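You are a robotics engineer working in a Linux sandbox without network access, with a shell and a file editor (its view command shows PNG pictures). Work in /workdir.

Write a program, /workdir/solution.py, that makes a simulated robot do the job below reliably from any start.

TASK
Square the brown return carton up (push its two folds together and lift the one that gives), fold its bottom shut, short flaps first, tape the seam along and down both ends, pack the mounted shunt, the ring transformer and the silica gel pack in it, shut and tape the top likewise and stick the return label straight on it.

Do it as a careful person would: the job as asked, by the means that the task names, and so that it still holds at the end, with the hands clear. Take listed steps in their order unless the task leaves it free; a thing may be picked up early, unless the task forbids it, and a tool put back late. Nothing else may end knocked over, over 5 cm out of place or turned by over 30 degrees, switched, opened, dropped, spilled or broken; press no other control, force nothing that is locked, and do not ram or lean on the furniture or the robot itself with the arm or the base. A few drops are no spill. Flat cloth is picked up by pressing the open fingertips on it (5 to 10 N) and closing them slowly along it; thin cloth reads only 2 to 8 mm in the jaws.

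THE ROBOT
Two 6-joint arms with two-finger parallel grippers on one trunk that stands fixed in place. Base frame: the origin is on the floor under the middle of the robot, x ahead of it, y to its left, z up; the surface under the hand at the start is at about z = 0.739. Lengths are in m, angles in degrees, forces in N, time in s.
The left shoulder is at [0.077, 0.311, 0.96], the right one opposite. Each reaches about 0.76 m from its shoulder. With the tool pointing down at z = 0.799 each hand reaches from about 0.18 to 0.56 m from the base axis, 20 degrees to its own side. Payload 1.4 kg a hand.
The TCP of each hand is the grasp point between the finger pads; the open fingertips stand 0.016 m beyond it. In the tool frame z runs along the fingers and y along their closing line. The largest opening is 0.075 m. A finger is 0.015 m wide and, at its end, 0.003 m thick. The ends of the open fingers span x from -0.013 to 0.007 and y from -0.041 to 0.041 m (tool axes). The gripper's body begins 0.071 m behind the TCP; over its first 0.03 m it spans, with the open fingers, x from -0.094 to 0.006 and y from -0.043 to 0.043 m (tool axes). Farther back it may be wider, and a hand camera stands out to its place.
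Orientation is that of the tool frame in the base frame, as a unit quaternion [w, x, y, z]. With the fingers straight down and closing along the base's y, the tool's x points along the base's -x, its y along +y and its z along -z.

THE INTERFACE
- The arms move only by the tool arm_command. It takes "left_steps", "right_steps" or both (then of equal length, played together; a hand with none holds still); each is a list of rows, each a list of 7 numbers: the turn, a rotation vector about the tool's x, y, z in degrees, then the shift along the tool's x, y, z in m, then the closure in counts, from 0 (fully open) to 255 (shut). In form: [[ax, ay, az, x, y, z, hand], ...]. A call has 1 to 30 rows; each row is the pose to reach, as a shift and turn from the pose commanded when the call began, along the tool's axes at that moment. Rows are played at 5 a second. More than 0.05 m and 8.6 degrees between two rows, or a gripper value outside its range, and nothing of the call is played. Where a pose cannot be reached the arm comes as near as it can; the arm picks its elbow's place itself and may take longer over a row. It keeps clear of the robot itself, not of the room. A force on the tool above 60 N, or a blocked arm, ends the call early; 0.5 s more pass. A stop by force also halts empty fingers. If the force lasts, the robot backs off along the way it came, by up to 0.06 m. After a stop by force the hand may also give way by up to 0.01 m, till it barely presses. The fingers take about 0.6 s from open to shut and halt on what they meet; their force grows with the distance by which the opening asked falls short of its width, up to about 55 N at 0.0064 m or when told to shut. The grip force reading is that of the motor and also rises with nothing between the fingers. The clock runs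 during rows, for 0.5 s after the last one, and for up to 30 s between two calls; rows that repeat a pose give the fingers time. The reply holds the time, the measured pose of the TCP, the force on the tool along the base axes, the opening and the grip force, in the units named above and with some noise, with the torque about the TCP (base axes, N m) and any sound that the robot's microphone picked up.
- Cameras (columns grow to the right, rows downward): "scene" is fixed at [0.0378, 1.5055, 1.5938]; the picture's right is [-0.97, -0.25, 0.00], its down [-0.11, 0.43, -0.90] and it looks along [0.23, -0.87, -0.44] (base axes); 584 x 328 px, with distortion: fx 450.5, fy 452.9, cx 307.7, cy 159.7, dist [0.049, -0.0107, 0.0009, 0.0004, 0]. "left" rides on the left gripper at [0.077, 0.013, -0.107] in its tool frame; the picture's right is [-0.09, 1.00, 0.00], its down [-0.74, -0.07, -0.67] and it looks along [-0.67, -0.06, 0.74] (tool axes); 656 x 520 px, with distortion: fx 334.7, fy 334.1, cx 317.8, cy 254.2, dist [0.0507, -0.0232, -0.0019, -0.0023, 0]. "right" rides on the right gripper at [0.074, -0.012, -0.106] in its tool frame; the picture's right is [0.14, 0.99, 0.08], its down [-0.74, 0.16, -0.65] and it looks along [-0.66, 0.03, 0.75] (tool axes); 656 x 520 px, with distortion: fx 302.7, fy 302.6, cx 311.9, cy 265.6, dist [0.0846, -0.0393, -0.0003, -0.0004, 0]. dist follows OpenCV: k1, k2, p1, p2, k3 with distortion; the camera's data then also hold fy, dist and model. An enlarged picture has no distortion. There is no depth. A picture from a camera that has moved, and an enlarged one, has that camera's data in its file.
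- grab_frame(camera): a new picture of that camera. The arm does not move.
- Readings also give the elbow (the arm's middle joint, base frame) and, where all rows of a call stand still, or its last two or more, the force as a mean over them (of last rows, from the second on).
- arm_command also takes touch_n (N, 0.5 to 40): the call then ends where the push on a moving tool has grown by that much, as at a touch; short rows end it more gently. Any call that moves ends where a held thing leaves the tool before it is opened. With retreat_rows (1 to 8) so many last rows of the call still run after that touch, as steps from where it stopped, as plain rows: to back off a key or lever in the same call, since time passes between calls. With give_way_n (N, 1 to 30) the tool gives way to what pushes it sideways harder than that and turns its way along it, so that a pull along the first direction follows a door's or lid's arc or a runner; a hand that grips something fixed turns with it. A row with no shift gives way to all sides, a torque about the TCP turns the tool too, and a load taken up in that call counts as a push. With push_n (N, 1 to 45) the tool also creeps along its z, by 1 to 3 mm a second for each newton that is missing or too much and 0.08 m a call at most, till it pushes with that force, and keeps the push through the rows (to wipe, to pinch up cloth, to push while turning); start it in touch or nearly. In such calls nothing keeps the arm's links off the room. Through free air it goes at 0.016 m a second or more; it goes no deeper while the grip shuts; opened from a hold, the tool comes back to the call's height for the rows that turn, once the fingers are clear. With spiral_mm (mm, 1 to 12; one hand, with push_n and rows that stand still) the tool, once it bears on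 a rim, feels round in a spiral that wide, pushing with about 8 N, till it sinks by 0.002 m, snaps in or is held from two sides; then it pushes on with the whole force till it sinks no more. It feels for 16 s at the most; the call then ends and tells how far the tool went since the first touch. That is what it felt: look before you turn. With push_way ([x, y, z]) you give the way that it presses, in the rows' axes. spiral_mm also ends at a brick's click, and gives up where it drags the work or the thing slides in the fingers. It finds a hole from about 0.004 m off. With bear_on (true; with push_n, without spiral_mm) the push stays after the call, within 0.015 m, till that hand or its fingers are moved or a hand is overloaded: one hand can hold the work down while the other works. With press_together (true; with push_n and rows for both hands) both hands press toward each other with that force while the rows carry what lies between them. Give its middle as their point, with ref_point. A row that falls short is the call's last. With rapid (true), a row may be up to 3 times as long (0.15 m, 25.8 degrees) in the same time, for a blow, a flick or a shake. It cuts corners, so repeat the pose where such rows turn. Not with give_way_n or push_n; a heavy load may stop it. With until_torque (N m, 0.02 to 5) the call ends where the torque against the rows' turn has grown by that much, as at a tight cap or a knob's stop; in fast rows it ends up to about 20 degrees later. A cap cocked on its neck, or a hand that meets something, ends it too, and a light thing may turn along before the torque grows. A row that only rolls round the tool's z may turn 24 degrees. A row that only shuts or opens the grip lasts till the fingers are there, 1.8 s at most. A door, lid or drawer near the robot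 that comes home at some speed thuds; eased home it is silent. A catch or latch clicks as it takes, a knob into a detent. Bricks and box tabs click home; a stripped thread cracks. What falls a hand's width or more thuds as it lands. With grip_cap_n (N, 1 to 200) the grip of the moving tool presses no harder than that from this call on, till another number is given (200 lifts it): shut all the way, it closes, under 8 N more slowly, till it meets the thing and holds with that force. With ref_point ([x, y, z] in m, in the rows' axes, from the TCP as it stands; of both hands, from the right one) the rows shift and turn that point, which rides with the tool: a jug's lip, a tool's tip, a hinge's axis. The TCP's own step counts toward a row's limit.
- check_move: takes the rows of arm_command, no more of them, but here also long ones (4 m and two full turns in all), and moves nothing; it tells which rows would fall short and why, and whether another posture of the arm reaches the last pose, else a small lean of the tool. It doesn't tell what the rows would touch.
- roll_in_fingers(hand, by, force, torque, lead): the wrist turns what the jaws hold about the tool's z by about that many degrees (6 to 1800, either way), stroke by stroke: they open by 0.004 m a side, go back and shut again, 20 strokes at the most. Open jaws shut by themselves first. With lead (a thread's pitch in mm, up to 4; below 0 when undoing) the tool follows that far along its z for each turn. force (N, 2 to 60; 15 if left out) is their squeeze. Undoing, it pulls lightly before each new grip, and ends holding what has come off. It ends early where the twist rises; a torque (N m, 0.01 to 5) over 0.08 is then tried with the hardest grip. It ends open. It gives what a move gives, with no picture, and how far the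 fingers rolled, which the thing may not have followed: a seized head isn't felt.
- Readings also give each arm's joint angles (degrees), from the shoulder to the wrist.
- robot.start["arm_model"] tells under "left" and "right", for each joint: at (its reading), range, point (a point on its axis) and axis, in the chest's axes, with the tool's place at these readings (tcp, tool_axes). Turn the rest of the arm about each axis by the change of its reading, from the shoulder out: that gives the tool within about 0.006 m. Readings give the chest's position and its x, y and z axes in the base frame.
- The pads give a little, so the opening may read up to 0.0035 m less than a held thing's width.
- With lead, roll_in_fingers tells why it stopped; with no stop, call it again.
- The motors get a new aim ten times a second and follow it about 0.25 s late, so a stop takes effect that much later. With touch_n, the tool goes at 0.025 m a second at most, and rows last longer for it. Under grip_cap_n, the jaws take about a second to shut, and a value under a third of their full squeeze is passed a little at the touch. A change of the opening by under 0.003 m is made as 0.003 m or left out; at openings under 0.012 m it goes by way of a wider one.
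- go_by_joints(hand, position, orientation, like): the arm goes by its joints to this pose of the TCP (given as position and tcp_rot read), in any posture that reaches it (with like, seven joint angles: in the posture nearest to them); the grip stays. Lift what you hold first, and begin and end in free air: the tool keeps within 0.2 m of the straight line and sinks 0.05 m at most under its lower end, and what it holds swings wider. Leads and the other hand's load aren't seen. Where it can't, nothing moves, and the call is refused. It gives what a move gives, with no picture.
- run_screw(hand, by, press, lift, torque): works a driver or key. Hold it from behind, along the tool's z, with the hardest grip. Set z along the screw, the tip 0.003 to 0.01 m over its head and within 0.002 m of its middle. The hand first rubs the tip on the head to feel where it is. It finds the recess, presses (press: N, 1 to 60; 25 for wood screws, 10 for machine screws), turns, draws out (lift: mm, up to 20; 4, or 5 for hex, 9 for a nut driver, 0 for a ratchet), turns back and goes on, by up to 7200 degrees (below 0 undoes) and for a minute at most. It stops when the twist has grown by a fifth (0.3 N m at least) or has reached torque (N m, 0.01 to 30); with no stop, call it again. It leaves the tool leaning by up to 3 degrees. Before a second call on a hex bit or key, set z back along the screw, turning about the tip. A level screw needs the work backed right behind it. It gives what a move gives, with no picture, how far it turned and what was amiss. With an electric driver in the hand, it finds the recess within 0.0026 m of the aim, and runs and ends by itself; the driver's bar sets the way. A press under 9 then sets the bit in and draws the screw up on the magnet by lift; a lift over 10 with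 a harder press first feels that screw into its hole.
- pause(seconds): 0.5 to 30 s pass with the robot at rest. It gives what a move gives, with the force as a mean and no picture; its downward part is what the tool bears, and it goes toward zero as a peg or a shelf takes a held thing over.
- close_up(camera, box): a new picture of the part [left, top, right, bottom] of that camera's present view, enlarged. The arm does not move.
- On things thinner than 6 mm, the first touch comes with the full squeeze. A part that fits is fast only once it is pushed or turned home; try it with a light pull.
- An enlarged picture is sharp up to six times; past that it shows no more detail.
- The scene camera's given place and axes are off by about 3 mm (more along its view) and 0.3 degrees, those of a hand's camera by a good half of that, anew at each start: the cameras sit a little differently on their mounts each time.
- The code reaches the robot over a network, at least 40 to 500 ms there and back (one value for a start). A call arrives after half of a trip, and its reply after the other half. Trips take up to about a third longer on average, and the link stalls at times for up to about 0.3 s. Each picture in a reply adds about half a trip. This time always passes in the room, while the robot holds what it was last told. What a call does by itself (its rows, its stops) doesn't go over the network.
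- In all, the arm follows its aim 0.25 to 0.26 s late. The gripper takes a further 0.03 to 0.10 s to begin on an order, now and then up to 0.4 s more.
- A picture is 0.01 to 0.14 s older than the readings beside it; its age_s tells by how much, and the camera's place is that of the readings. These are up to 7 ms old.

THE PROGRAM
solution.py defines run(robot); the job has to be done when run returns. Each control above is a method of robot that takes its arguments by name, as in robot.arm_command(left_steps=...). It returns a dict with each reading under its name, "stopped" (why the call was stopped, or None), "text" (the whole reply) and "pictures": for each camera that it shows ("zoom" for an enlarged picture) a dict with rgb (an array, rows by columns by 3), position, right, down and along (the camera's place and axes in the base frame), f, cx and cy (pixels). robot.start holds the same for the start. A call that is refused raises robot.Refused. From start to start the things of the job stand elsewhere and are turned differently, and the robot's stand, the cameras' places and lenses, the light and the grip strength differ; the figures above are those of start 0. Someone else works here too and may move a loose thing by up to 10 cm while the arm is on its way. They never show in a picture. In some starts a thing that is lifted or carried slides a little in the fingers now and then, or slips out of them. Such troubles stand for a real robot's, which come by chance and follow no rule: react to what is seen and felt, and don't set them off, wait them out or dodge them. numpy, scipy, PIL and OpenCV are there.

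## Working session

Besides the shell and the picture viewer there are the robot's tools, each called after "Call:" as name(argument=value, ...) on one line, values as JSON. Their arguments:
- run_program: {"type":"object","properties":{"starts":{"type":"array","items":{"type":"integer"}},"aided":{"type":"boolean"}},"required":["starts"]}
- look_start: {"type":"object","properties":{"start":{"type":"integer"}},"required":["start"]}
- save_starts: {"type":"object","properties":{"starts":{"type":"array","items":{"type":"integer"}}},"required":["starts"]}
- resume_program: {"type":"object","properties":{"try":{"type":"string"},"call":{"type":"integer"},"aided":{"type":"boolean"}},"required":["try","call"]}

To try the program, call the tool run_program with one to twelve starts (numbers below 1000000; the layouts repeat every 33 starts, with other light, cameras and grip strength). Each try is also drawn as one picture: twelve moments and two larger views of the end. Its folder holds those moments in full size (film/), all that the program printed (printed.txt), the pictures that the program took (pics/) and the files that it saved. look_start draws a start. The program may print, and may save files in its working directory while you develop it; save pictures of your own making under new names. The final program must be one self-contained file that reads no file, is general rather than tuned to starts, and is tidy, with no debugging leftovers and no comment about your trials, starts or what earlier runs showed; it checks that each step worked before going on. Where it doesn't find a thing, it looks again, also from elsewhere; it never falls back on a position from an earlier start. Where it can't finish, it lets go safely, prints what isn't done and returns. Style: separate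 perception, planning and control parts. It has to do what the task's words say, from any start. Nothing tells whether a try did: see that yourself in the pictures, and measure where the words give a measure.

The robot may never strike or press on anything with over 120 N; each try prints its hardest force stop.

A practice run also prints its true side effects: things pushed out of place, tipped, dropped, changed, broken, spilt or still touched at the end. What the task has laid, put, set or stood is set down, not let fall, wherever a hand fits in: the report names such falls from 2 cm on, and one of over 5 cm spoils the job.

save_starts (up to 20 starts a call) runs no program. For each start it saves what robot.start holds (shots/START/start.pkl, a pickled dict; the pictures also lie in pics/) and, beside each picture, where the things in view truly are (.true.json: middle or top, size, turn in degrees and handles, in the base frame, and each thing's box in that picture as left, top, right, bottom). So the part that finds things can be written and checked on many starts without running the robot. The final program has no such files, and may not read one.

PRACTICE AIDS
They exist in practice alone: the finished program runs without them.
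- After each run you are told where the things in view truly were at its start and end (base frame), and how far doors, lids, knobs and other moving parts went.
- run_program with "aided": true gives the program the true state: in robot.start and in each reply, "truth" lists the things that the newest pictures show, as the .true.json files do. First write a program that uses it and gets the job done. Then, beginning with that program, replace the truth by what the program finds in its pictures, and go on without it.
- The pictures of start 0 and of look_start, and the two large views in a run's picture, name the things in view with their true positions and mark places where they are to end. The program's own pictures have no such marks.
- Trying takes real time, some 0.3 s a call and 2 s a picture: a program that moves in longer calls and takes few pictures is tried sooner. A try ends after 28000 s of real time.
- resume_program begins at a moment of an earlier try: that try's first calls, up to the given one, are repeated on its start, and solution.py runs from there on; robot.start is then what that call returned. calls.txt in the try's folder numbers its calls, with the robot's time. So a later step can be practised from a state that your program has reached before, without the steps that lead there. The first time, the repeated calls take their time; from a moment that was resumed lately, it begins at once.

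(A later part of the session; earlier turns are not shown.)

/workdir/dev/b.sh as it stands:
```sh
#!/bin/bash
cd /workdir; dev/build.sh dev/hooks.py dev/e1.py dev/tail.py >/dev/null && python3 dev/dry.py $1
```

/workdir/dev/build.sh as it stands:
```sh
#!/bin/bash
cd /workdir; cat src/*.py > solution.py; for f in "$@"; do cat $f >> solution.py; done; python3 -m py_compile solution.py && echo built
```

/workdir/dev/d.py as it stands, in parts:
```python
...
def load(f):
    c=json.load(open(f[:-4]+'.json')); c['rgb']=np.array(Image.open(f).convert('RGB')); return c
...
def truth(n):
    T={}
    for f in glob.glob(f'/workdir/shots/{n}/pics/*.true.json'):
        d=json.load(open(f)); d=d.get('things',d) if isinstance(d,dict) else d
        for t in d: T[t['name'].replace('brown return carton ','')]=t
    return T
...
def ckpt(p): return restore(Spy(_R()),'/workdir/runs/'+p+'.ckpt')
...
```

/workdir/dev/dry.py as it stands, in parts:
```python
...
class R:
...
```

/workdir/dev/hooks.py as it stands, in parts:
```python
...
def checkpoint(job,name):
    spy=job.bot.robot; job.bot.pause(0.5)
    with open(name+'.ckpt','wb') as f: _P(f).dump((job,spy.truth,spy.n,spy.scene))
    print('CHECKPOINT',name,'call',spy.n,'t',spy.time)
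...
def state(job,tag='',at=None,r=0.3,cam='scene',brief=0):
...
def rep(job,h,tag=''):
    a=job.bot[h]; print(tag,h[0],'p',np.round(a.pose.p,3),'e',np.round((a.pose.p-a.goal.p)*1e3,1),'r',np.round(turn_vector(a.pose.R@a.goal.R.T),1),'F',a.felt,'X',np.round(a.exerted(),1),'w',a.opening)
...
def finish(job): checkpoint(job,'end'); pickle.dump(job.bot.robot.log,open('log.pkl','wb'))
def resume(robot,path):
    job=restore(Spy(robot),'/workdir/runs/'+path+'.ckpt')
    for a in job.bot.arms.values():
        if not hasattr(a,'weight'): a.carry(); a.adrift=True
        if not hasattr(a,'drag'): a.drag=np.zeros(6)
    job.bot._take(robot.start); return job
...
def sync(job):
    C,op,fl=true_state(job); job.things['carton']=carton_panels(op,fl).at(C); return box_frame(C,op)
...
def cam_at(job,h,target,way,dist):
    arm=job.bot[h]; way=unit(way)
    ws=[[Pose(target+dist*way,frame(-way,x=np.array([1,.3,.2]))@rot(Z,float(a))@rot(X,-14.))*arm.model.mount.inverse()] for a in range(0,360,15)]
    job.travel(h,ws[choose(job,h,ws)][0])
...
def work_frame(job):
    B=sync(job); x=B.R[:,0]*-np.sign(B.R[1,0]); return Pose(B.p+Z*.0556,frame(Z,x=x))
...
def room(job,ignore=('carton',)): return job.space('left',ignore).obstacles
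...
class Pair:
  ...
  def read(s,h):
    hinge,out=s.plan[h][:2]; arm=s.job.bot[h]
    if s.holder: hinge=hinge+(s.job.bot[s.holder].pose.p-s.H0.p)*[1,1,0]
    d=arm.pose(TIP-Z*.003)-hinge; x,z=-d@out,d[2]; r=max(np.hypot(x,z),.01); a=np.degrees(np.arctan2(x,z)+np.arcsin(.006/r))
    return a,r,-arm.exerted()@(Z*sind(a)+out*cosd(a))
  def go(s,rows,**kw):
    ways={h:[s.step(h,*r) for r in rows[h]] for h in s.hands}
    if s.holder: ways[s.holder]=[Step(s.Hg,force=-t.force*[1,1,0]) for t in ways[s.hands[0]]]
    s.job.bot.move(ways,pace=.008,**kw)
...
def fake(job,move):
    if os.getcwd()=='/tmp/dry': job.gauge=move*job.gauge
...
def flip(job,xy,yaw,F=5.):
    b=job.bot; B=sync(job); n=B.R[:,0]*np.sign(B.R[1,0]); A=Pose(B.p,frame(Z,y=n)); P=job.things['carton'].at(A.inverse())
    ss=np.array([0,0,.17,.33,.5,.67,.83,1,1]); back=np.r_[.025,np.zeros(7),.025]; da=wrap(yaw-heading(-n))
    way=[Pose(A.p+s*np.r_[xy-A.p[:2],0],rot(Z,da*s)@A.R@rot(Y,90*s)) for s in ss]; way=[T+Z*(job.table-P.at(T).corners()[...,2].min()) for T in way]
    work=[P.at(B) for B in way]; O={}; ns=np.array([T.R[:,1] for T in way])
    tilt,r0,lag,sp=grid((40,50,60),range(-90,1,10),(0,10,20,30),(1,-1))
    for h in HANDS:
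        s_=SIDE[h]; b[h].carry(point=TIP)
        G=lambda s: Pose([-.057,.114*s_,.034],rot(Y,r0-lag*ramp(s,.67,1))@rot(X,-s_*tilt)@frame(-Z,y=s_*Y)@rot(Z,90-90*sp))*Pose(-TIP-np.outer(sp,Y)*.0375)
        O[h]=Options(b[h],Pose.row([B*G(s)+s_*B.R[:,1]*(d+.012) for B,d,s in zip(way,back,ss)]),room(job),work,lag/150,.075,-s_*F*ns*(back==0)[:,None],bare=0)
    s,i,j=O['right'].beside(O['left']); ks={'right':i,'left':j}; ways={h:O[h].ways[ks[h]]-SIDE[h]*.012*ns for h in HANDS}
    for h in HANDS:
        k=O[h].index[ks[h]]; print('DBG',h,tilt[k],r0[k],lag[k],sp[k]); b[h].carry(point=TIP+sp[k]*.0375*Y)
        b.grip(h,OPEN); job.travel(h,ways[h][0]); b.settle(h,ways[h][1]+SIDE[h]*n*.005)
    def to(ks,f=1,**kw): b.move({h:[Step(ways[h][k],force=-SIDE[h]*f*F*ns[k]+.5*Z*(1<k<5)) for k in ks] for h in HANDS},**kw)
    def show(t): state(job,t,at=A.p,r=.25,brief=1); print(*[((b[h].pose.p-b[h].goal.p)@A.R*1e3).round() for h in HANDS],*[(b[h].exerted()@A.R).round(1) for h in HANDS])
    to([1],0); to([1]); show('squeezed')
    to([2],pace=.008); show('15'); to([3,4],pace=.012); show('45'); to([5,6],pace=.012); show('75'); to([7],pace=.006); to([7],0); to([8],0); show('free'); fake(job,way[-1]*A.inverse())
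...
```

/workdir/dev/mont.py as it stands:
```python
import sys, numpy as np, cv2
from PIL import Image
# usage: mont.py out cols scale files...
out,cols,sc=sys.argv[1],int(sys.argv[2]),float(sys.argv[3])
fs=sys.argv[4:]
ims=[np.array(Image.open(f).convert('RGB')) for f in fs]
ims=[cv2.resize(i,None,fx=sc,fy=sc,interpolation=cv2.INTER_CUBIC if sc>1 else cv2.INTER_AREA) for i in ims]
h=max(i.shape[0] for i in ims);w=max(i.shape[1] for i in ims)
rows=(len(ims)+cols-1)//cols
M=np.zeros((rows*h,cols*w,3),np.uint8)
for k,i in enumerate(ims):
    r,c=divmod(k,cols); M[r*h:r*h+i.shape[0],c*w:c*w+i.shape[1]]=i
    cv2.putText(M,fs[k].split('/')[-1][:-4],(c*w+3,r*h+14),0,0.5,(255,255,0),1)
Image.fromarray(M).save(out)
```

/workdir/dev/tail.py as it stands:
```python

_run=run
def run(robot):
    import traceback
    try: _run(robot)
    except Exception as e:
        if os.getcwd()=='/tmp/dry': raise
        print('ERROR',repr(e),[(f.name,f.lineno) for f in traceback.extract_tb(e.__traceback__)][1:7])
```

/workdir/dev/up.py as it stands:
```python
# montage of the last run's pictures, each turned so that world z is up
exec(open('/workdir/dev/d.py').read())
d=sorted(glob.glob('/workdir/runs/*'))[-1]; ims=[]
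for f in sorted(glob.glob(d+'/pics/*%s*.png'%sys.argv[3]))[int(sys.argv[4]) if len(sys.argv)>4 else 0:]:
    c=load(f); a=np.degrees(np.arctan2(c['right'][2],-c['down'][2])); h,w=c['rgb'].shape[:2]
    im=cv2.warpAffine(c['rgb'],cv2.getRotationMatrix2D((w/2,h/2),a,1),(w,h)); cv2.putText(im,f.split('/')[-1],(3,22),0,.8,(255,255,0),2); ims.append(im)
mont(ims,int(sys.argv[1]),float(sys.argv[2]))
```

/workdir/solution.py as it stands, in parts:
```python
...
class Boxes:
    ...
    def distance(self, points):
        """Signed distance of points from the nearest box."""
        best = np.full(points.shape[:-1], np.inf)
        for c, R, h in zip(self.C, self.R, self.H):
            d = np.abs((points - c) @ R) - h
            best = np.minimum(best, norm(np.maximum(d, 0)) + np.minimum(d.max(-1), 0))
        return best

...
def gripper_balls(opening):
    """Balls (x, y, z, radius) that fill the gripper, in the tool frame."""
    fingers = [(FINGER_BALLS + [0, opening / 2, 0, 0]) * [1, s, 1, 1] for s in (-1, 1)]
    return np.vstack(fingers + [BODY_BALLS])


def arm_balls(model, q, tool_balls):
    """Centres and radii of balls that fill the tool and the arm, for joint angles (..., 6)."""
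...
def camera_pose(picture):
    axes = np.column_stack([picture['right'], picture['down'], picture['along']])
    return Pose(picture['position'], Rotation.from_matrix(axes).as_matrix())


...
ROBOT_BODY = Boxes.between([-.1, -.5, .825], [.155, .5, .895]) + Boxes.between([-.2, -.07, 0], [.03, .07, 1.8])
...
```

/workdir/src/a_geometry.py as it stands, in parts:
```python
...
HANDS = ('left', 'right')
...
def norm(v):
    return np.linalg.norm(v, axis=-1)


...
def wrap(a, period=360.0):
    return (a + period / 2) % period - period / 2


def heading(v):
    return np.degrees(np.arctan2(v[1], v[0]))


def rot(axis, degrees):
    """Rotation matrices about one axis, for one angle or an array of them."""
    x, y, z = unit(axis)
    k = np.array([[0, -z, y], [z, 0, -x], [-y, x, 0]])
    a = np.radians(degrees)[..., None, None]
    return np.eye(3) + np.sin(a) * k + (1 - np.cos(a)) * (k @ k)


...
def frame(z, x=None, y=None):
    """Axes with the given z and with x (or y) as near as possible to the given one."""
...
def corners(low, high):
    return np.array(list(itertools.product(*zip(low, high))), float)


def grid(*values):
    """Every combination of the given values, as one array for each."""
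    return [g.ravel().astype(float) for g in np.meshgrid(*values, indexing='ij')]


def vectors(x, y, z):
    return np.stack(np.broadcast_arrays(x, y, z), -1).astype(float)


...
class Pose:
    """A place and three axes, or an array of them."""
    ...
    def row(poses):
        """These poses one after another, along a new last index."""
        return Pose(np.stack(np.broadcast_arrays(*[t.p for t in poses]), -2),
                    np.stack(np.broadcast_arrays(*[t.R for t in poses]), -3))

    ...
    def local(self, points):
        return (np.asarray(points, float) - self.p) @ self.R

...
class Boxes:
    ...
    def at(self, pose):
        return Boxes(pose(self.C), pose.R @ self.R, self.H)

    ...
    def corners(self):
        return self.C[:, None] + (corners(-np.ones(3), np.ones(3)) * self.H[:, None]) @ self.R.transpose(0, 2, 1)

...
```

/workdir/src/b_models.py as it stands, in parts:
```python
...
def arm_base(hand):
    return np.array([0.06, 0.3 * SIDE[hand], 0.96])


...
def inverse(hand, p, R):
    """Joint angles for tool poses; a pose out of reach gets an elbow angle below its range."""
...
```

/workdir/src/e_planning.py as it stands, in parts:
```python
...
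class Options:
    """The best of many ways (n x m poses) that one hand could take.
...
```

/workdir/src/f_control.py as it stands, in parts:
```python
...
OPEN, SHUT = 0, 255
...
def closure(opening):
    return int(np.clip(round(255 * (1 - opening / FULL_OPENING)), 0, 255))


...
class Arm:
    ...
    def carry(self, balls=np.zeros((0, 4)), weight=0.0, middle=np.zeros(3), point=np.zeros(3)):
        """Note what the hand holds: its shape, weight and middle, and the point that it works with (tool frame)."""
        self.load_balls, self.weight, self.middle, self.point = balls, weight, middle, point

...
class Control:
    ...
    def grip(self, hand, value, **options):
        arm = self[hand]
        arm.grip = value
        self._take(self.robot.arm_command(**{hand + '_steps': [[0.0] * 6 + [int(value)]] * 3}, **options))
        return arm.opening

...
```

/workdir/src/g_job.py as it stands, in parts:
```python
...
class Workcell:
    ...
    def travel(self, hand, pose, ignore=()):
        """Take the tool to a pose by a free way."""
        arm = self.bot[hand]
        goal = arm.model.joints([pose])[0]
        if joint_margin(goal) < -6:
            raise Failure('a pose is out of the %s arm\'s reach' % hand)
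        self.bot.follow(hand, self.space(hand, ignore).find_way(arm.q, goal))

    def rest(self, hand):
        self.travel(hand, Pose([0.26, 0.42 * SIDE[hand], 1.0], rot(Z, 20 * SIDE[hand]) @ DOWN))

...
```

Call:
resume_program(try="047_start9", call=315, aided=true)

```text
start 9: the program ran to its end; ended at 740 s after 23 calls; force stops 0; side effects: ret carton right is still touched; ret carton left is still touched; picture: runs/054_start9/film.png
truly, at the start (base frame, m): brown return carton middle [0.489, 0.125, 0.747], turned -80.0 degrees; mounted shunt middle [0.491, 0.417, 0.76], turned -88.0 degrees; brown return carton inside top [0.441, 0.117, 0.824], turned -80.0 degrees; ring transformer middle [0.707, 0.185, 0.764], turned -98.0 degrees; silica gel pack middle [0.705, 0.329, 0.761], turned 49.0 degrees; return label middle [0.583, -0.429, 0.821], turned -127.0 degrees; brown return carton back bottom flap middle [0.423, -0.038, 0.757], turned to 0.0 degrees (shut 90.0, open 0.0); brown return carton left bottom flap middle [0.395, 0.145, 0.754], turned to 0.0 degrees (shut 90.0, open 0.0); brown return carton front bottom flap middle [0.397, 0.109, 0.747], turned to 0.0 degrees (shut 90.0, open 0.0); brown return carton back wall middle [0.515, -0.022, 0.757], turned to 178.0 degrees (shut 90.0, open 0.0); brown return carton left wall middle [0.483, 0.16, 0.754], turned to 2.0 degrees (shut 90.0, open 0.0); brown return carton left top flap middle [0.572, 0.175, 0.754], turned to 0.0 degrees (shut 90.0, open 0.0); brown return carton back top flap middle [0.608, -0.006, 0.757], turned to 0.0 degrees (shut 90.0, open 0.0); brown return carton front top flap middle [0.582, 0.142, 0.747], turned to 0.0 degrees (shut 90.0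, open 0.0); red tape gun middle [0.594, -0.266, 0.775], turned -14.0 degrees
truly, at the end (base frame, m): brown return carton middle [0.418, -0.015, 0.961], turned -54.0 degrees; mounted shunt middle [0.491, 0.417, 0.76], turned -88.0 degrees; brown return carton inside top [0.481, 0.03, 0.913], turned -54.0 degrees; ring transformer middle [0.707, 0.185, 0.764], turned -98.0 degrees; silica gel pack middle [0.705, 0.329, 0.761], turned 49.0 degrees; return label middle [0.583, -0.429, 0.821], turned -127.0 degrees; brown return carton left bottom flap middle [0.44, 0.087, 0.914], turned to 92.3 degrees (shut 90.0, open 0.0); brown return carton right wall middle [0.513, -0.089, 0.892], turned to 87.5 degrees (shut 90.0, open 0.0); brown return carton left wall middle [0.381, 0.092, 0.891], turned to 87.5 degrees (shut 90.0, open 0.0); brown return carton front bottom flap middle [0.472, 0.024, 0.95], turned to 90.4 degrees (shut 90.0, open 0.0); brown return carton right top flap middle [0.447, -0.137, 0.853], turned to 0.0 degrees (shut 90.0, open 0.0); brown return carton front top flap middle [0.349, -0.065, 0.921], turned to -1.2 degrees (shut 90.0, open 0.0); brown return carton back bottom flap middle [0.503, 0.038, 0.88], turned to 90.4 degrees (shut 90.0, open 0.0); brown return carton left top flap middle [0.316, 0.044, 0.853], turned to -0.0 degrees (shut 90.0, open 0.0); brown return carton back wall middle [0.476, 0.018, 0.822], turned to 92.5 degrees (shut 90.0, open 0.0); brown return carton back top flap middle [0.407, -0.032, 0.782], turned to 1.0 degrees (shut 90.0, open 0.0)
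truly, parts that move: brown return carton back bottom flap turns from 90 (shut) to 0 (open) degrees: 0 at the start, 0 to 90.4 on the way, 90.4 at the end; brown return carton left bottom flap turns from 90 (shut) to 0 (open) degrees: 0 at the start, 0 to 92.7 on the way, 92.3 at the end; brown return carton front bottom flap turns from 90 (shut) to 0 (open) degrees: 0 at the start, 0 to 90.4 on the way, 90.4 at the end; brown return carton back wall turns from 90 (shut) to 0 (open) degrees: 178 at the start, 92.5 to 178 on the way, 92.5 at the end; brown return carton left wall turns from 90 (shut) to 0 (open) degrees: 2 at the start, 2 to 87.5 on the way, 87.5 at the end; brown return carton left top flap turns from 90 (shut) to 0 (open) degrees: 0 at the start, 0 to 0 on the way, -0 at the end; brown return carton back top flap turns from 90 (shut) to 0 (open) degrees: 0 at the start, 0 to 1.8 on the way, 1 at the end; brown return carton front top flap turns from 90 (shut) to 0 (open) degrees: 0 at the start, -1.2 to 1.2 on the way, -1.2 at the end
STATE  [0.413, -0.062, 0.877] -32.0 90 Fb=90.3 Ft=1.2 Lt=0.0 Bw=92.5 Lw=87.5
DBG slide right [ 15. 113.  inf] 90.0 -20.0 0.0
STATE slid [0.392, -0.039, 0.877] -35.0 90 Bb=90.4 Fb=90.4 Ft=-1.2 Lt=-0.0 Bw=92.5 Lw=87.5
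DBG pair [-21.  18.  15.] [18. 33. 10.] 0.111
DBG left 60.0 -30.0 30.0 1.0
DBG right 40.0 -80.0 30.0 -1.0
STATE squeezed [0.394, -0.042, 0.88] -34.0 90 Bb=90.4 Fb=90.4 Bt=1.1 Ft=-1.2[-0. -0.  0.] [-1.  2.  1.] [-0.3  2.   4.1] [ 0.3  4.  -0.4]
STATE 15 [0.397, -0.036, 0.919] -40.0 108 Bb=90.4 Fb=90.4 Bt=1.0 Ft=-1.2[ 1. -0.  3.] [-0.  2.  2.] [-0.9 -5.5 -0.3] [-0.4  5.3 -0.3]
STATE 45 [0.418, -0.015, 0.961] -54.0 155 Bb=90.4 Fb=90.4 Bt=1.0 Ft=-1.2[ 1. -1. -1.] [0. 2. 3.] [-1.4 -3.8  1.7] [ 1.3  4.6 -0.2]
ERROR Failure("a pose is out of the right arm's reach") [('run', 1344), ('flip', 1333), ('to', 1330), ('move', 901), ('sample', 810)]
```

```bash
cd /workdir && sed -i 's/grid((40,50,60),range(-90,1,10),(0,10,20,30),(1,-1))/grid((40,50,60,70),range(-100,21,10),(0,15,30,45),(1,-1))/; s/rot(Y,r0-lag\*ramp(s,.67,1))/rot(Y,r0+lag*ramp(s,.17,.67)-90*s)/; s/work,lag\/150/work,-lag\/150/' dev/hooks.py && cat > dev/e1.py <<E
def run(robot):
    job=resume(robot,'047_start9/end'); b=job.bot; state(job); g=job.gauge; W=work_frame(job)
    for x,y,yaw in [(.45,0,-32),(.43,0,-45),(.45,0,-55),(.47,0,-65),(.47,0,-80),(.47,.05,-65)]:
        print('DBG',x,y,yaw); job.travel=None
        try: flip(job,[x,y],yaw)
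        except TypeError: pass
E
dev/b.sh | tr '\n' ' ' | sed 's/DBG 0/\n0/g; s/DBG//g'
```

```text
0.45 0 -32  pair [-16.  36. -14.] [20. 81. 10.] 0.134  left 50.0 20.0 45.0 -1.0 
0.43 0 -45  pair [-11.  56.  -7.] [23. 33. 10.] 0.124  left 60.0 -30.0 45.0 1.0 
0.45 0 -55  pair [-25.  68.   9.] [28. 33. 10.] 0.116  left 60.0 -30.0 45.0 1.0 
0.47 0 -65  pair [-25.  68.  14.] [27. 33. 10.] 0.11  left 60.0 -30.0 45.0 1.0 
0.47 0 -80  pair [-25.  68.  14.] [22. 33. 10.] 0.106  left 60.0 -30.0 45.0 1.0 
0.47 0.05 -65  pair [-25.  68.  14.] [24. 33. 10.] 0.11  left 60.0 -30.0 45.0 1.0 DRY OK t=8 
```

```bash
cd /workdir && sed -i 's/n=B.R\[:,0\]\*np.sign(B.R\[1,0\]); A=Pose/n=B.R[:,2]*np.sign(B.R[1,2]); A=Pose/; s/Pose(\[-.057,.114\*s_,.034\]/Pose([-.09,.079*s_,.034]/; s/da=wrap(yaw-heading(-n))/da=wrap(yaw-heading(A.R[:,0]))/' dev/hooks.py && sed -i 's/in \[(.45,0,-32).*\]:/in [(.45,0,-32),(.43,0,-45),(.47,0,-20),(.47,0,0),(.5,0,-32)]:/' dev/e1.py && dev/b.sh | tr '\n' ' ' | sed 's/DBG 0/\n0/g; s/DBG//g'; cat >> dev/hooks.py <<'E'
def stand_up(job,xy,yaws,end,hands=HANDS):
    "pinch the upper flap of the lying carton and stand it up"
    b=job.bot; B=sync(job); P=job.things['carton']; k=4+4*end+P.C[4+4*end:8+4*end,2].argmax(); inw=B.R[:,1]*(1-2*end); A=Pose(B.p,frame(Z,x=inw)); L=P.at(A.inverse()); ss=np.linspace(0,1,8)
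    sg,el,az,x,le=grid((0,180),(0,10,20),range(-60,61,15),(-.03,0,.03),[0]); best=[]
    G=lambda t: Pose(L.C[k]+vectors(-.018,x,0),rot(Z,az)@rot(Y,el*max(0,1-3*t))@frame(X,y=Z)@rot(Z,sg))
    for h,yaw in itertools.product(hands,yaws):
        da=wrap(yaw-heading(inw)-90*(k%2==0),180); way=[Pose(A.p+s*np.r_[xy-A.p[:2],0],rot(Z,da*s*s)@A.R@rot(Y,90*s)) for s in ss]; way=[T+Z*(job.table+.012*(0<s<1)-L.at(T).corners()[...,2].min()) for T,s in zip(way,ss)]
        ways=Pose.row([way[0]*G(0)-.045*A.R[:,0]]+[T*G(t) for T,t in zip(way,ss)]+[way[-1]*G(1)+Z*.045]); b[h].carry()
        o=Options(b[h],ways,room(job),cost=(el+abs(az)/4)/60+abs(x)*8+abs(yaw-yaws[0])/100,opening=.04); best.append((o.score[0],h,yaw,o,way[-1]))
    _,h,yaw,o,T=max(best,key=lambda t:t[0]); w=o.ways[0]; i=o.index[0]; print('DBG stand',h,yaw,o.margins[0].round(),sg[i],el[i],az[i],x[i])
    b.grip(h,closure(.045)); job.travel(h,w[0]); b.go(h,w[1],pace=.008); print(b.grip(h,SHUT)); state(job,'pinched')
    b[h].carry(weight=1.3,middle=w[1].local(B.p)); b.go(h,*w[2:5],pace=.012); state(job,'half'); b.go(h,*w[5:8],pace=.012); b.go(h,w[8],pace=.006); b[h].carry(); b.go(h,w[8]); state(job,'down'); rep(job,h)
    b.grip(h,closure(.03)); b.go(h,w[-1]); fake(job,T*A.inverse()); state(job,'released')
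E
cat > dev/e1.py <<E
def run(robot):
    job=resume(robot,'047_start9/end'); b=job.bot; state(job)
    flip(job,[.47,0],-32)
    for h in HANDS: sync(job); job.rest(h)
    state(job); checkpoint(job,'side')
    stand_up(job,np.array([.42,.02]),[-100,-90,-75,-60,-30],1); sync(job); job.rest('left'); state(job)
    finish(job)
E
dev/b.sh
```

```text
0.45 0 -32  pair [36. 32. 12.] [13. 77. 12.] 0.026  left 40.0 -80.0 45.0 1.0 
0.43 0 -45  pair [36. 32. 12.] [ 14. 104.   8.] 0.025  left 40.0 -60.0 15.0 1.0 
0.47 0 -20  pair [33. 32. 12.] [ 20. 116.  12.] 0.021  left 40.0 -60.0 30.0 1.0 
0.47 0 0  pair [17. 33. 12.] [ 17. 102.  12.] 0.045  left 40.0 -70.0 45.0 1.0 
0.5 0 -32  pair [36. 32. 12.] [ 11. 101.   8.] 0.025  left 40.0 -60.0 15.0 1.0 DRY OK t=7 DBG pair [36. 32. 12.] [ 17. 102.  12.] 0.028
DBG left 40.0 -70.0 30.0 1.0
DBG right 40.0 -40.0 45.0 -1.0
DBG stand right -100 [20. 38. inf] 180.0 0.0 45.0 0.0
DRY OK t=80
```

Call:
resume_program(try="047_start9", call=315, aided=true)

```text
start 9: the program ran to its end; ended at 776 s after 44 calls; force stops 0; side effects: none; picture: runs/055_start9/film.png
truly, at the start (base frame, m): brown return carton middle [0.489, 0.125, 0.747], turned -80.0 degrees; mounted shunt middle [0.491, 0.417, 0.76], turned -88.0 degrees; brown return carton inside top [0.441, 0.117, 0.824], turned -80.0 degrees; ring transformer middle [0.707, 0.185, 0.764], turned -98.0 degrees; silica gel pack middle [0.705, 0.329, 0.761], turned 49.0 degrees; return label middle [0.583, -0.429, 0.821], turned -127.0 degrees; brown return carton back bottom flap middle [0.423, -0.038, 0.757], turned to 0.0 degrees (shut 90.0, open 0.0); brown return carton left bottom flap middle [0.395, 0.145, 0.754], turned to 0.0 degrees (shut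 90.0, open 0.0); brown return carton front bottom flap middle [0.397, 0.109, 0.747], turned to 0.0 degrees (shut 90.0, open 0.0); brown return carton back wall middle [0.515, -0.022, 0.757], turned to 178.0 degrees (shut 90.0, open 0.0); brown return carton left wall middle [0.483, 0.16, 0.754], turned to 2.0 degrees (shut 90.0, open 0.0); brown return carton left top flap middle [0.572, 0.175, 0.754], turned to 0.0 degrees (shut 90.0, open 0.0); brown return carton back top flap middle [0.608, -0.006, 0.757], turned to 0.0 degrees (shut 90.0, open 0.0); brown return carton front top flap middle [0.582, 0.142, 0.747], turned to 0.0 degrees (shut 90.0, open 0.0); red tape gun middle [0.594, -0.266, 0.775], turned -14.0 degrees
truly, at the end (base frame, m): brown return carton middle [0.346, 0.045, 0.803], turned 78.0 degrees; mounted shunt middle [0.491, 0.417, 0.76], turned -88.0 degrees; ring transformer middle [0.707, 0.185, 0.764], turned -98.0 degrees; silica gel pack middle [0.705, 0.329, 0.761], turned 49.0 degrees; return label middle [0.583, -0.429, 0.821], turned -127.0 degrees; brown return carton left top flap middle [0.399, -0.078, 0.893], turned to -1.5 degrees (shut 90.0, open 0.0); brown return carton front top flap middle [0.346, 0.045, 0.897], turned to 0.4 degrees (shut 90.0, open 0.0); brown return carton left wall middle [0.399, -0.077, 0.803], turned to 87.5 degrees (shut 90.0, open 0.0); brown return carton back top flap middle [0.497, 0.02, 0.897], turned to 1.3 degrees (shut 90.0, open 0.0); brown return carton left bottom flap middle [0.405, -0.039, 0.752], turned to 90.4 degrees (shut 90.0, open 0.0); brown return carton back wall middle [0.497, 0.02, 0.803], turned to 92.5 degrees (shut 90.0, open 0.0); brown return carton right top flap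 middle [0.444, 0.141, 0.893], turned to 1.3 degrees (shut 90.0, open 0.0); brown return carton back bottom flap middle [0.46, 0.028, 0.748], turned to 90.3 degrees (shut 90.0, open 0.0); brown return carton right wall middle [0.445, 0.142, 0.803], turned to 87.5 degrees (shut 90.0, open 0.0); brown return carton right bottom flap middle [0.438, 0.105, 0.753], turned to 91.9 degrees (shut 90.0, open 0.0); red tape gun middle [0.437, -0.321, 0.775], turned 95.0 degrees
truly, parts that move: brown return carton back bottom flap turns from 90 (shut) to 0 (open) degrees: 0 at the start, 0 to 90.4 on the way, 90.3 at the end; brown return carton left bottom flap turns from 90 (shut) to 0 (open) degrees: 0 at the start, 0 to 91.3 on the way, 90.4 at the end; brown return carton front bottom flap turns from 90 (shut) to 0 (open) degrees: 0 at the start, 0 to 90.3 on the way, 90.2 at the end; brown return carton back wall turns from 90 (shut) to 0 (open) degrees: 178 at the start, 92.5 to 178 on the way, 92.5 at the end; brown return carton left wall turns from 90 (shut) to 0 (open) degrees: 2 at the start, 2 to 87.5 on the way, 87.5 at the end; brown return carton left top flap turns from 90 (shut) to 0 (open) degrees: 0 at the start, -3.3 to 0.2 on the way, -1.5 at the end; brown return carton back top flap turns from 90 (shut) to 0 (open) degrees: 0 at the start, 0 to 1.9 on the way, 1.3 at the end; brown return carton front top flap turns from 90 (shut) to 0 (open) degrees: 0 at the start, 0 to 1.2 on the way, 0.4 at the end
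STATE  [0.413, -0.062, 0.877] -32.0 90 Fb=90.3 Ft=1.2 Lt=0.0 Bw=92.5 Lw=87.5
DBG pair [36. 32. 12.] [ 17. 103.  12.] 0.028
DBG left 40.0 -70.0 30.0 1.0
DBG right 40.0 -40.0 45.0 -1.0
STATE squeezed [0.414, -0.062, 0.877] -32.0 90 Bb=90.4 Fb=90.3 Bt=0.1 Ft=1.2[-0. -2.  1.] [-0.  1.  2.] [-1.3 -4.   1. ] [ 0.5  5.1 -1.2]
STATE 15 [0.414, -0.061, 0.901] -33.0 89 Bb=90.4 Fb=90.3 Bt=0.1 Ft=1.1[-0. -2.  2.] [-1.  2.  1.] [ 0.3 -4.6  0.1] [-0.1  4.2  0.7]
STATE 45 [0.421, -0.06, 0.917] -31.0 89 Bb=90.4 Fb=90.3 Bt=0.1 Ft=1.1[ 0. -3.  4.] [ 2.  1. -0.] [-0.2 -4.4 -0.4] [-0.6  3.7  2. ]
STATE 75 [0.453, -0.073, 0.903] -30.0 88 Bb=90.4 Fb=90.3 Bt=1.9 Ft=1.0[ 5. -4. 16.] [5. 0. 9.] [ 0.2 -4.5 -1.7] [-0.3  7.7 -2.8]
STATE free [0.44, -0.062, 0.859] 56.0 87 Bb=90.4 Fb=90.3 Bt=1.4 Ft=0.4[-0.  3. -1.] [ 1. -1.  1.] [-0.1 -0.6 -0.2] [-0.2  0.1 -0.2]
STATE  [0.44, -0.062, 0.859] 56.0 87 Fb=90.3 Bt=1.4 Ft=0.4 Lt=0.0
CHECKPOINT side call 341 t 739.2
DBG stand right -100 [20. 34. inf] 180.0 0.0 45.0 0.0
0.0026
STATE pinched [0.439, -0.062, 0.859] 57.0 87 Bb=90.4 Fb=90.3 Lb=91.3 Bt=1.4 Ft=0.4 Lt=0.2 Rt=1.3 Bw=92.5 Lw=87.5 Rw=87.5
STATE half [0.399, -0.043, 0.877] 131.0 88 Bb=90.4 Fb=90.3 Lb=90.7 Rb=92.9 Bt=1.4 Ft=0.4 Lt=-0.8 Rt=1.3 Bw=92.5 Lw=87.5 Rw=87.5
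STATE down [0.346, 0.045, 0.803] 78.0 90 Bb=90.4 Fb=90.2 Lb=90.4 Bt=1.3 Ft=0.4 Lt=-1.7 Rt=1.3 Bw=92.5 Lw=87.5 Rw=87.5
 r p [ 0.398 -0.086  0.914] e [1.7 3.4 3.4] r [ 1.  -0.8  0.1] F [3.5 3.2 0.7] X [-0.  -1.  -0.9] w 0.0026
STATE released [0.346, 0.045, 0.803] 78.0 90 Bb=90.3 Fb=90.2 Rb=91.9 Bt=1.3 Ft=0.4 Lt=-1.5 Rt=1.3 Bw=92.5 Lw=87.5 Rw=87.5
STATE  [0.346, 0.045, 0.803] 78.0 90 Bb=90.3 Fb=90.2 Rb=91.9 Bt=1.3 Ft=0.4 Lt=-1.5 Rt=1.3 Bw=92.5 Lw=87.5 Rw=87.5
CHECKPOINT end call 359 t 776.4
```

```bash
cd /workdir && cat > dev/t.py <<'E'
exec(open('/workdir/dev/d.py').read())
for n in range(33):
    T=truth(n); out=[]
    for k,h in(('mounted shunt','left'),('ring transformer','left'),('silica gel pack','left'),('return label','right'),('red tape gun','right')):
        t=T.get(k)
        if t is None: out.append('     ----      '); continue
        d=np.array(t['centre'])-arm_base(h); out.append('%3d@%3d/%4d'%(norm(d[:2])*1e3,heading(d),wrap(t['yaw']-heading(d),180 if h=='left' else 360)))
    print(n,*out,sep=' | ')
print(truth(9)['mounted shunt'],truth(9)['ring transformer'],truth(9)['silica gel pack'])
print({k for n in range(33) for k in truth(n) if 'wall' not in k and 'flap' not in k})
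E
python3 dev/t.py
```

```text
0 | 599@ -9/ -79 | 516@-17/   5 | 379@  4/ -17 |      ----       | 411@-13/   8
1 | 435@  3/  56 | 345@ 10/  20 | 579@  5/  70 | 426@-23/-112 | 433@ -1/  39
2 | 402@  2/  61 | 289@  0/  76 | 505@ -4/  55 | 617@-16/ -64 | 419@ -2/  50
3 | 380@ 26/  56 | 281@ 41/  68 | 524@ 18/  70 | 549@ -3/ -79 | 448@ 13/  20
4 | 469@ -2/  81 | 401@  8/ -13 | 667@ -8/  68 | 559@-21/ -76 | 358@  1/   8
5 | 365@ 12/  20 | 514@  8/  70 | 724@-15/  57 | 590@-15/ -69 |      ----      
6 | 481@  1/  88 | 711@ -9/ -69 | 385@ -7/ -77 | 430@-37/ -46 | 436@ -4/ -19
7 | 298@  6/  18 | 448@ 14/   4 | 280@ 23/  10 | 522@-14/ -68 | 398@  5/  51
8 | 254@ 22/  75 | 460@ -5/ -84 | 470@  9/  52 | 472@ -1/ -51 | 551@ 20/   5
9 | 446@ 15/  76 | 657@-10/ -87 | 645@  2/  46 | 538@-13/-113 | 535@  3/ -17
10 | 420@  0/  -8 | 549@  3/  52 | 573@-11/  46 | 532@-14/ -71 | 400@  0/  26
11 | 486@ 13/ -33 | 313@  5/  46 | 578@  2/  82 | 377@-17/-105 | 364@  9/ -30
12 | 421@  7/  10 | 299@  5/ -23 | 568@ -1/  -3 | 596@-13/-105 | 462@  6/  69
13 | 392@ 11/  24 | 499@ -2/  75 | 535@  9/   2 | 536@-17/ -73 | 426@  4/  19
14 | 349@-11/  55 | 473@  0/ -57 | 201@ 17/  37 | 605@ -8/ -96 | 358@ -5/ 110
15 | 458@ 20/ -21 | 350@  0/ -38 | 487@ -7/  15 | 447@-24/ -74 | 328@ -3/   2
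16 | 470@ 13/  -9 | 332@ -5/  73 | 508@-12/ -56 | 427@-30/ -99 | 336@ -1/ -27
17 | 553@ -9/  26 | 455@  0/  80 | 345@ -7/   1 | 522@-18/ -76 | 416@ -3/  21
18 | 437@ 25/  57 | 471@  2/ -21 | 278@  5/  -9 | 445@-18/ -81 | 465@  1/  11
19 | 577@  4/  45 | 231@ 28/ -26 | 273@  2/  44 | 450@-25/ -55 | 411@  6/  16
20 | 237@  6/ -80 | 385@  6/ -46 | 377@ 27/  89 | 620@ -5/ -60 | 493@ 13/  -4
21 | 420@  7/ -36 | 316@ -2/   5 | 633@  0/ -15 | 363@-31/ -40 | 362@  0/   8
22 | 380@ -7/  26 | 442@ 20/  11 | 492@  1/  53 |      ----       | 421@  4/ -20
23 | 416@  1/  57 | 317@ 12/  71 | 273@-38/  89 | 447@-20/ -71 | 387@  5/  -3
24 | 346@  4/   1 | 508@ 20/ -17 | 314@ 37/  60 | 515@ -3/ -80 | 412@ 13/   6
25 | 450@ -2/ -85 | 343@ -4/ -32 | 353@ 19/  46 | 600@-11/ -95 | 419@  6/  10
26 | 505@ 30/  -2 | 399@  7/ -11 | 590@  2/  -1 | 466@-14/ -57 | 495@  6/ -11
27 | 656@-26/   0 | 424@-22/ -37 | 580@-17/ -68 | 557@-37/ -72 | 292@-26/   3
28 | 602@ -6/  46 | 446@ 40/  49 | 315@ 22/ -76 | 584@  5/ -86 | 506@ 22/ -14
29 | 351@ 15/  80 | 457@ -4/ -42 | 427@ 26/ -33 | 584@ -6/-100 | 497@ 15/ -20
30 | 459@  0/ -18 | 243@ -2/  69 | 568@  9/  74 | 572@ -7/ -78 | 348@  2/  15
31 | 499@ 14/  22 | 327@ 11/  19 | 637@ 16/   6 | 711@ -7/ -48 | 510@  7/  30
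32 | 426@  4/ -75 | 326@-34/  -2 | 517@  5/  57 |      ----       | 348@ -9/   7
{'name': 'mounted shunt', 'centre': [0.491, 0.417, 0.76], 'size': [0.116, 0.033, 0.029], 'yaw': -88.0, 'tilt': 0, 'foot_top_z': [0.746, 0.775], 'box': [444, 249, 521, 275]} {'name': 'ring transformer', 'centre': [0.707, 0.185, 0.764], 'size': [0.056, 0.072, 0.037], 'yaw': -98.0, 'tilt': 0, 'foot_top_z': [0.746, 0.783], 'box': [315, 337, 344, 372]} {'name': 'silica gel pack', 'centre': [0.705, 0.329, 0.761], 'size': [0.09, 0.055, 0.03], 'yaw': 49.0, 'tilt': 0, 'foot_top_z': [0.746, 0.776], 'box': [377, 331, 428, 357]}
{'brown return carton', 'return label', 'red tape gun', 'silica gel pack', 'inside', 'ring transformer', 'leaflet', 'mounted shunt'}
```

```bash
cd /workdir && cat > dev/e1.py <<E
def run(robot):
    job=resume(robot,'055_start9/end'); b=job.bot; state(job); sync(job); T=b.robot.truth; job.rest('right')
    for h,k,way,d,r in[('left','mounted shunt',[-1,-.3,1.2],.25,.09),('left','silica gel pack',[-1,0,.7],.3,.08),('left','ring transformer',[-1,.2,.7],.3,.07),('right','return label',[-1,.3,1],.28,.11),('right','return label',[-1,.9,.35],.28,.11),('right','return label',[-1,-.1,.3],.25,.11)]:
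        c=job.gauge(T[k]['centre']); cam_at(job,h,c,way,d); state(job,k,at=c,r=r,cam=h,brief=1)
    print(T['return label'],T['label feeder'])
E
dev/b.sh | cut -c1-60
```

```text
CHOOSE left 18 of 24 margin 38.4 gap 0.048 [[13.0, 24.0, 125
DRY OK t=29
```

Call:
resume_program(try="055_start9", call=359, aided=true)

```text
start 9: the program ran to its end; ended at 808 s after 14 calls; force stops 0; side effects: none; picture: runs/056_start9/film.png
truly, at the start (base frame, m): brown return carton middle [0.489, 0.125, 0.747], turned -80.0 degrees; mounted shunt middle [0.491, 0.417, 0.76], turned -88.0 degrees; brown return carton inside top [0.441, 0.117, 0.824], turned -80.0 degrees; ring transformer middle [0.707, 0.185, 0.764], turned -98.0 degrees; silica gel pack middle [0.705, 0.329, 0.761], turned 49.0 degrees; return label middle [0.583, -0.429, 0.821], turned -127.0 degrees; brown return carton back bottom flap middle [0.423, -0.038, 0.757], turned to 0.0 degrees (shut 90.0, open 0.0); brown return carton left bottom flap middle [0.395, 0.145, 0.754], turned to 0.0 degrees (shut 90.0, open 0.0); brown return carton front bottom flap middle [0.397, 0.109, 0.747], turned to 0.0 degrees (shut 90.0, open 0.0); brown return carton back wall middle [0.515, -0.022, 0.757], turned to 178.0 degrees (shut 90.0, open 0.0); brown return carton left wall middle [0.483, 0.16, 0.754], turned to 2.0 degrees (shut 90.0, open 0.0); brown return carton left top flap middle [0.572, 0.175, 0.754], turned to 0.0 degrees (shut 90.0, open 0.0); brown return carton back top flap middle [0.608, -0.006, 0.757], turned to 0.0 degrees (shut 90.0, open 0.0); brown return carton front top flap middle [0.582, 0.142, 0.747], turned to 0.0 degrees (shut 90.0, open 0.0); red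 tape gun middle [0.594, -0.266, 0.775], turned -14.0 degrees
truly, at the end (base frame, m): brown return carton middle [0.346, 0.045, 0.803], turned 78.0 degrees; mounted shunt middle [0.491, 0.417, 0.76], turned -88.0 degrees; ring transformer middle [0.707, 0.185, 0.764], turned -98.0 degrees; silica gel pack middle [0.705, 0.329, 0.761], turned 49.0 degrees; return label middle [0.583, -0.429, 0.821], turned -127.0 degrees; label feeder middle [0.603, -0.445, 0.783], turned -127.0 degrees; brown return carton right top flap middle [0.444, 0.141, 0.893], turned to 1.3 degrees (shut 90.0, open 0.0); brown return carton right wall middle [0.445, 0.142, 0.803], turned to 87.5 degrees (shut 90.0, open 0.0); red tape gun middle [0.437, -0.321, 0.775], turned 95.0 degrees; brown return carton back top flap middle [0.497, 0.02, 0.897], turned to 1.3 degrees (shut 90.0, open 0.0); brown return carton back wall middle [0.497, 0.02, 0.803], turned to 92.5 degrees (shut 90.0, open 0.0); brown return carton front top flap middle [0.346, 0.045, 0.897], turned to 0.4 degrees (shut 90.0, open 0.0); brown return carton left top flap middle [0.399, -0.078, 0.893], turned to -1.5 degrees (shut 90.0, open 0.0); brown return carton left wall middle [0.399, -0.077, 0.803], turned to 87.5 degrees (shut 90.0, open 0.0); leaflet middle [0.908, -0.015, 0.878], turned -98.0 degrees
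truly, parts that move: brown return carton back bottom flap turns from 90 (shut) to 0 (open) degrees: 0 at the start, 0 to 90.4 on the way, 90.3 at the end; brown return carton left bottom flap turns from 90 (shut) to 0 (open) degrees: 0 at the start, 0 to 0 on the way, 0 at the end; brown return carton front bottom flap turns from 90 (shut) to 0 (open) degrees: 0 at the start, 0 to 90.3 on the way, 90.2 at the end; brown return carton back wall turns from 90 (shut) to 0 (open) degrees: 178 at the start, 92.5 to 178 on the way, 92.5 at the end; brown return carton left wall turns from 90 (shut) to 0 (open) degrees: 2 at the start, 2 to 87.5 on the way, 87.5 at the end; brown return carton left top flap turns from 90 (shut) to 0 (open) degrees: 0 at the start, -3.3 to 0.2 on the way, -1.5 at the end; brown return carton back top flap turns from 90 (shut) to 0 (open) degrees: 0 at the start, 0 to 1.9 on the way, 1.3 at the end; brown return carton front top flap turns from 90 (shut) to 0 (open) degrees: 0 at the start, 0 to 1.2 on the way, 0.4 at the end
STATE  [0.346, 0.045, 0.803] 78.0 90 Bb=90.3 Fb=90.2 Rb=91.9 Bt=1.3 Ft=0.4 Lt=-1.5 Rt=1.3 Bw=92.5 Lw=87.5 Rw=87.5
STATE mounted shunt [0.346, 0.045, 0.803] 78.0 90 Bb=90.3 Fb=90.2 Bt=1.3 Ft=0.4STATE silica gel pack [0.346, 0.045, 0.803] 78.0 90 Bb=90.3 Fb=90.2 Bt=1.3 Ft=0.4STATE ring transformer [0.346, 0.045, 0.803] 78.0 90 Bb=90.3 Fb=90.2 Bt=1.3 Ft=0.4STATE return label [0.346, 0.045, 0.803] 78.0 90 Bb=90.3 Fb=90.2 Bt=1.3 Ft=0.4STATE return label [0.346, 0.045, 0.803] 78.0 90 Bb=90.3 Fb=90.2 Bt=1.3NOTE 372 the right forearm leant on something, up to 15 N 
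STATE return label [0.346, 0.045, 0.803] 78.0 90 Bb=90.3 Fb=90.2 Bt=1.3 Ft=0.4{'name': 'return label', 'centre': [0.583, -0.429, 0.821], 'size': [0.076, 0.114, 0.0], 'yaw': -127.0, 'tilt': 0, 'foot_top_z': [0.82, 0.822]} {'name': 'label feeder', 'centre': [0.603, -0.445, 0.783], 'size': [0.12, 0.118, 0.075], 'yaw': -127.0, 'tilt': 0, 'foot_top_z': [0.746, 0.821]}
```

```bash
cd /workdir && python3 dev/up.py 3 0.75 zoom 1
```

```text
(no output)
```

View /workdir/dev/m.png

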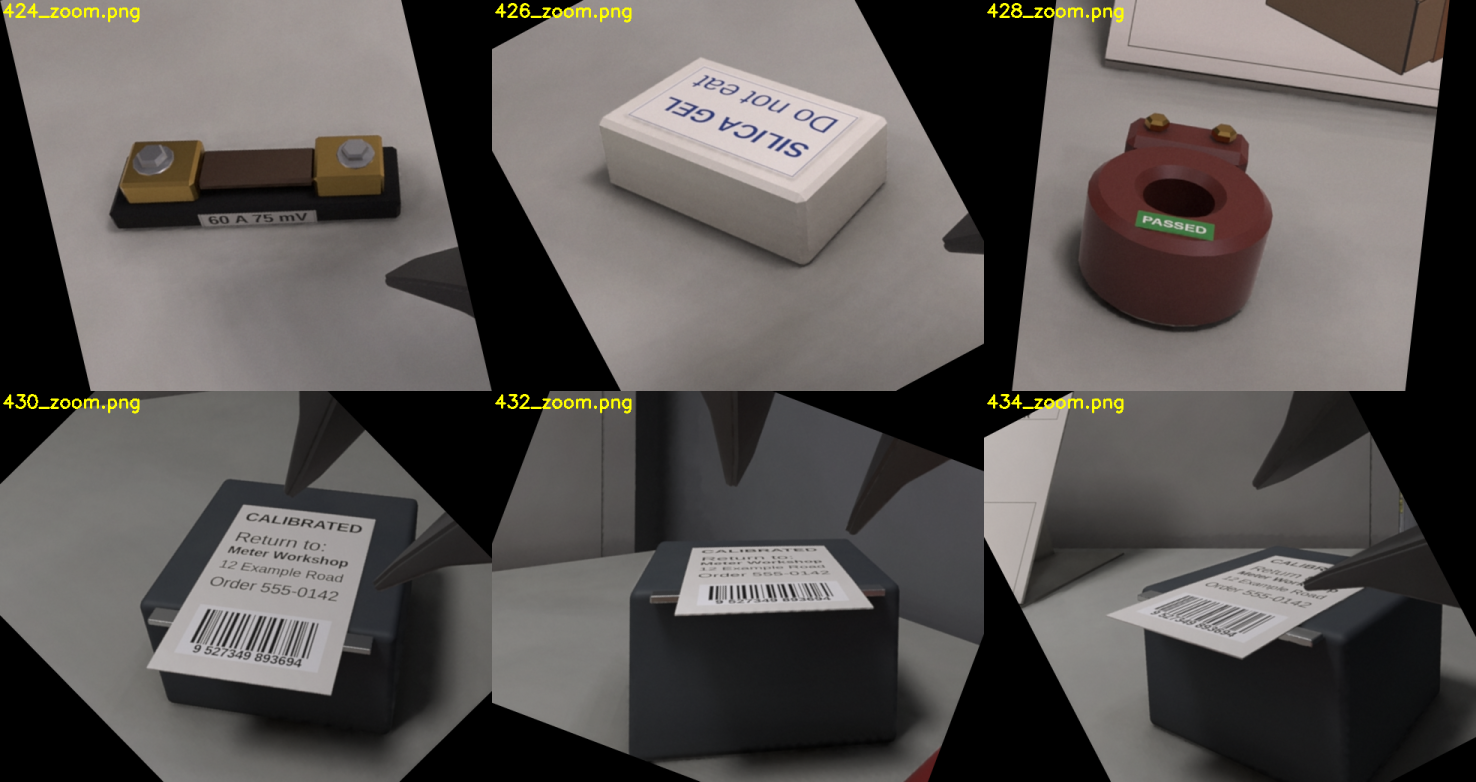

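```bash
cd /workdir && cat > dev/t.py <<'E'
exec(open('/workdir/dev/d.py').read())
job=ckpt('055_start9/end'); a=job.bot['right']; Q=[]
for n in(432,434):
    T=camera_pose(load('/workdir/runs/056_start9/pics/%d_zoom.png'%n)); print(json.load(open('/workdir/runs/056_start9/pics/%d_zoom.json'%n)))
    T=T*a.model.mount.inverse(); Q.append(inverse('right',T.p,T.R))
print(np.round(Q))
for q in np.linspace(*Q,3):
    c,r=arm_balls(a.model,q,gripper_balls(.075)); print((ROBOT_BODY.distance(c)-r)[-9:],(job.things['red tape gun'].distance(c)-r).min())
print(c[-9:])
E
python3 dev/t.py; ls runs/056_start9/film; grep -l -i leaflet runs/00*/solution.py; ls runs/00[1-5]*/pics/*zoom.png | head -20
```

```text
{'position': [0.3753, -0.2517, 0.8925], 'right': [0.6567, 0.6658, 0.3541], 'down': [-0.2249, -0.2753, 0.9347], 'along': [0.7198, -0.6935, -0.031], 'f': 752.8, 'cx': 297.7, 'cy': 473.7, 'age_s': 0.043}
{'position': [0.3448, -0.4525, 0.8966], 'right': [0.1287, 0.4523, 0.8825], 'down': [-0.0065, -0.8895, 0.4569], 'along': [0.9917, -0.0645, -0.1115], 'f': 659.8, 'cx': 356.3, 'cy': 429.8, 'age_s': 0.033}
[[ -1.   8. 134. -10. 115.  47.]
 [-41.  35. 107.   2.  31.  24.]]
[0.2535 0.2103 0.1943 0.2337 0.1965 0.1517 0.2187 0.2126 0.197 ] 0.06371433791519102
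[0.2686 0.2278 0.2115 0.25   0.2554 0.1439 0.2295 0.2122 0.2061] 0.027792740460878127
[0.2401 0.1998 0.1851 0.2217 0.2345 0.1292 0.2036 0.1865 0.1791] 0.036629529247865916
[[ 0.4013 -0.5953  0.9882]
 [ 0.3717 -0.5696  0.9606]
 [ 0.3392 -0.5419  1.021 ]
 [ 0.374  -0.5718  1.0081]
 [ 0.189  -0.4131  1.1774]
 [ 0.1319 -0.3636  1.0692]
 [ 0.2266 -0.4453  1.1383]
 [ 0.2641 -0.4775  1.0992]
 [ 0.3017 -0.5097  1.0601]]
00_688s.png
01_688s.png
02_726s.png
03_726s.png
04_726s.png
05_726s.png
06_768s.png
07_768s.png
08_768s.png
09_768s.png
10_808s.png
11_808s.png
runs/006_start1/solution.py
runs/006_start7/solution.pyls: cannot access 'runs/00[1-5]*/pics/*zoom.png': No such file or directory
```

```bash
cd /workdir && ls runs/006_start*/pics/*zoom.png; python3 dev/mont.py dev/m.png 2 1 $(ls runs/006_start7/pics/*zoom.png | head -2)
```

```text
ls: cannot access 'runs/006_start*/pics/*zoom.png': No such file or directory
ls: cannot access 'runs/006_start7/pics/*zoom.png': No such file or directory
Traceback (most recent call last):
  File "/workdir/dev/mont.py", line 8, in <module>
    h=max(i.shape[0] for i in ims);w=max(i.shape[1] for i in ims)
ValueError: max() iterable argument is empty
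```

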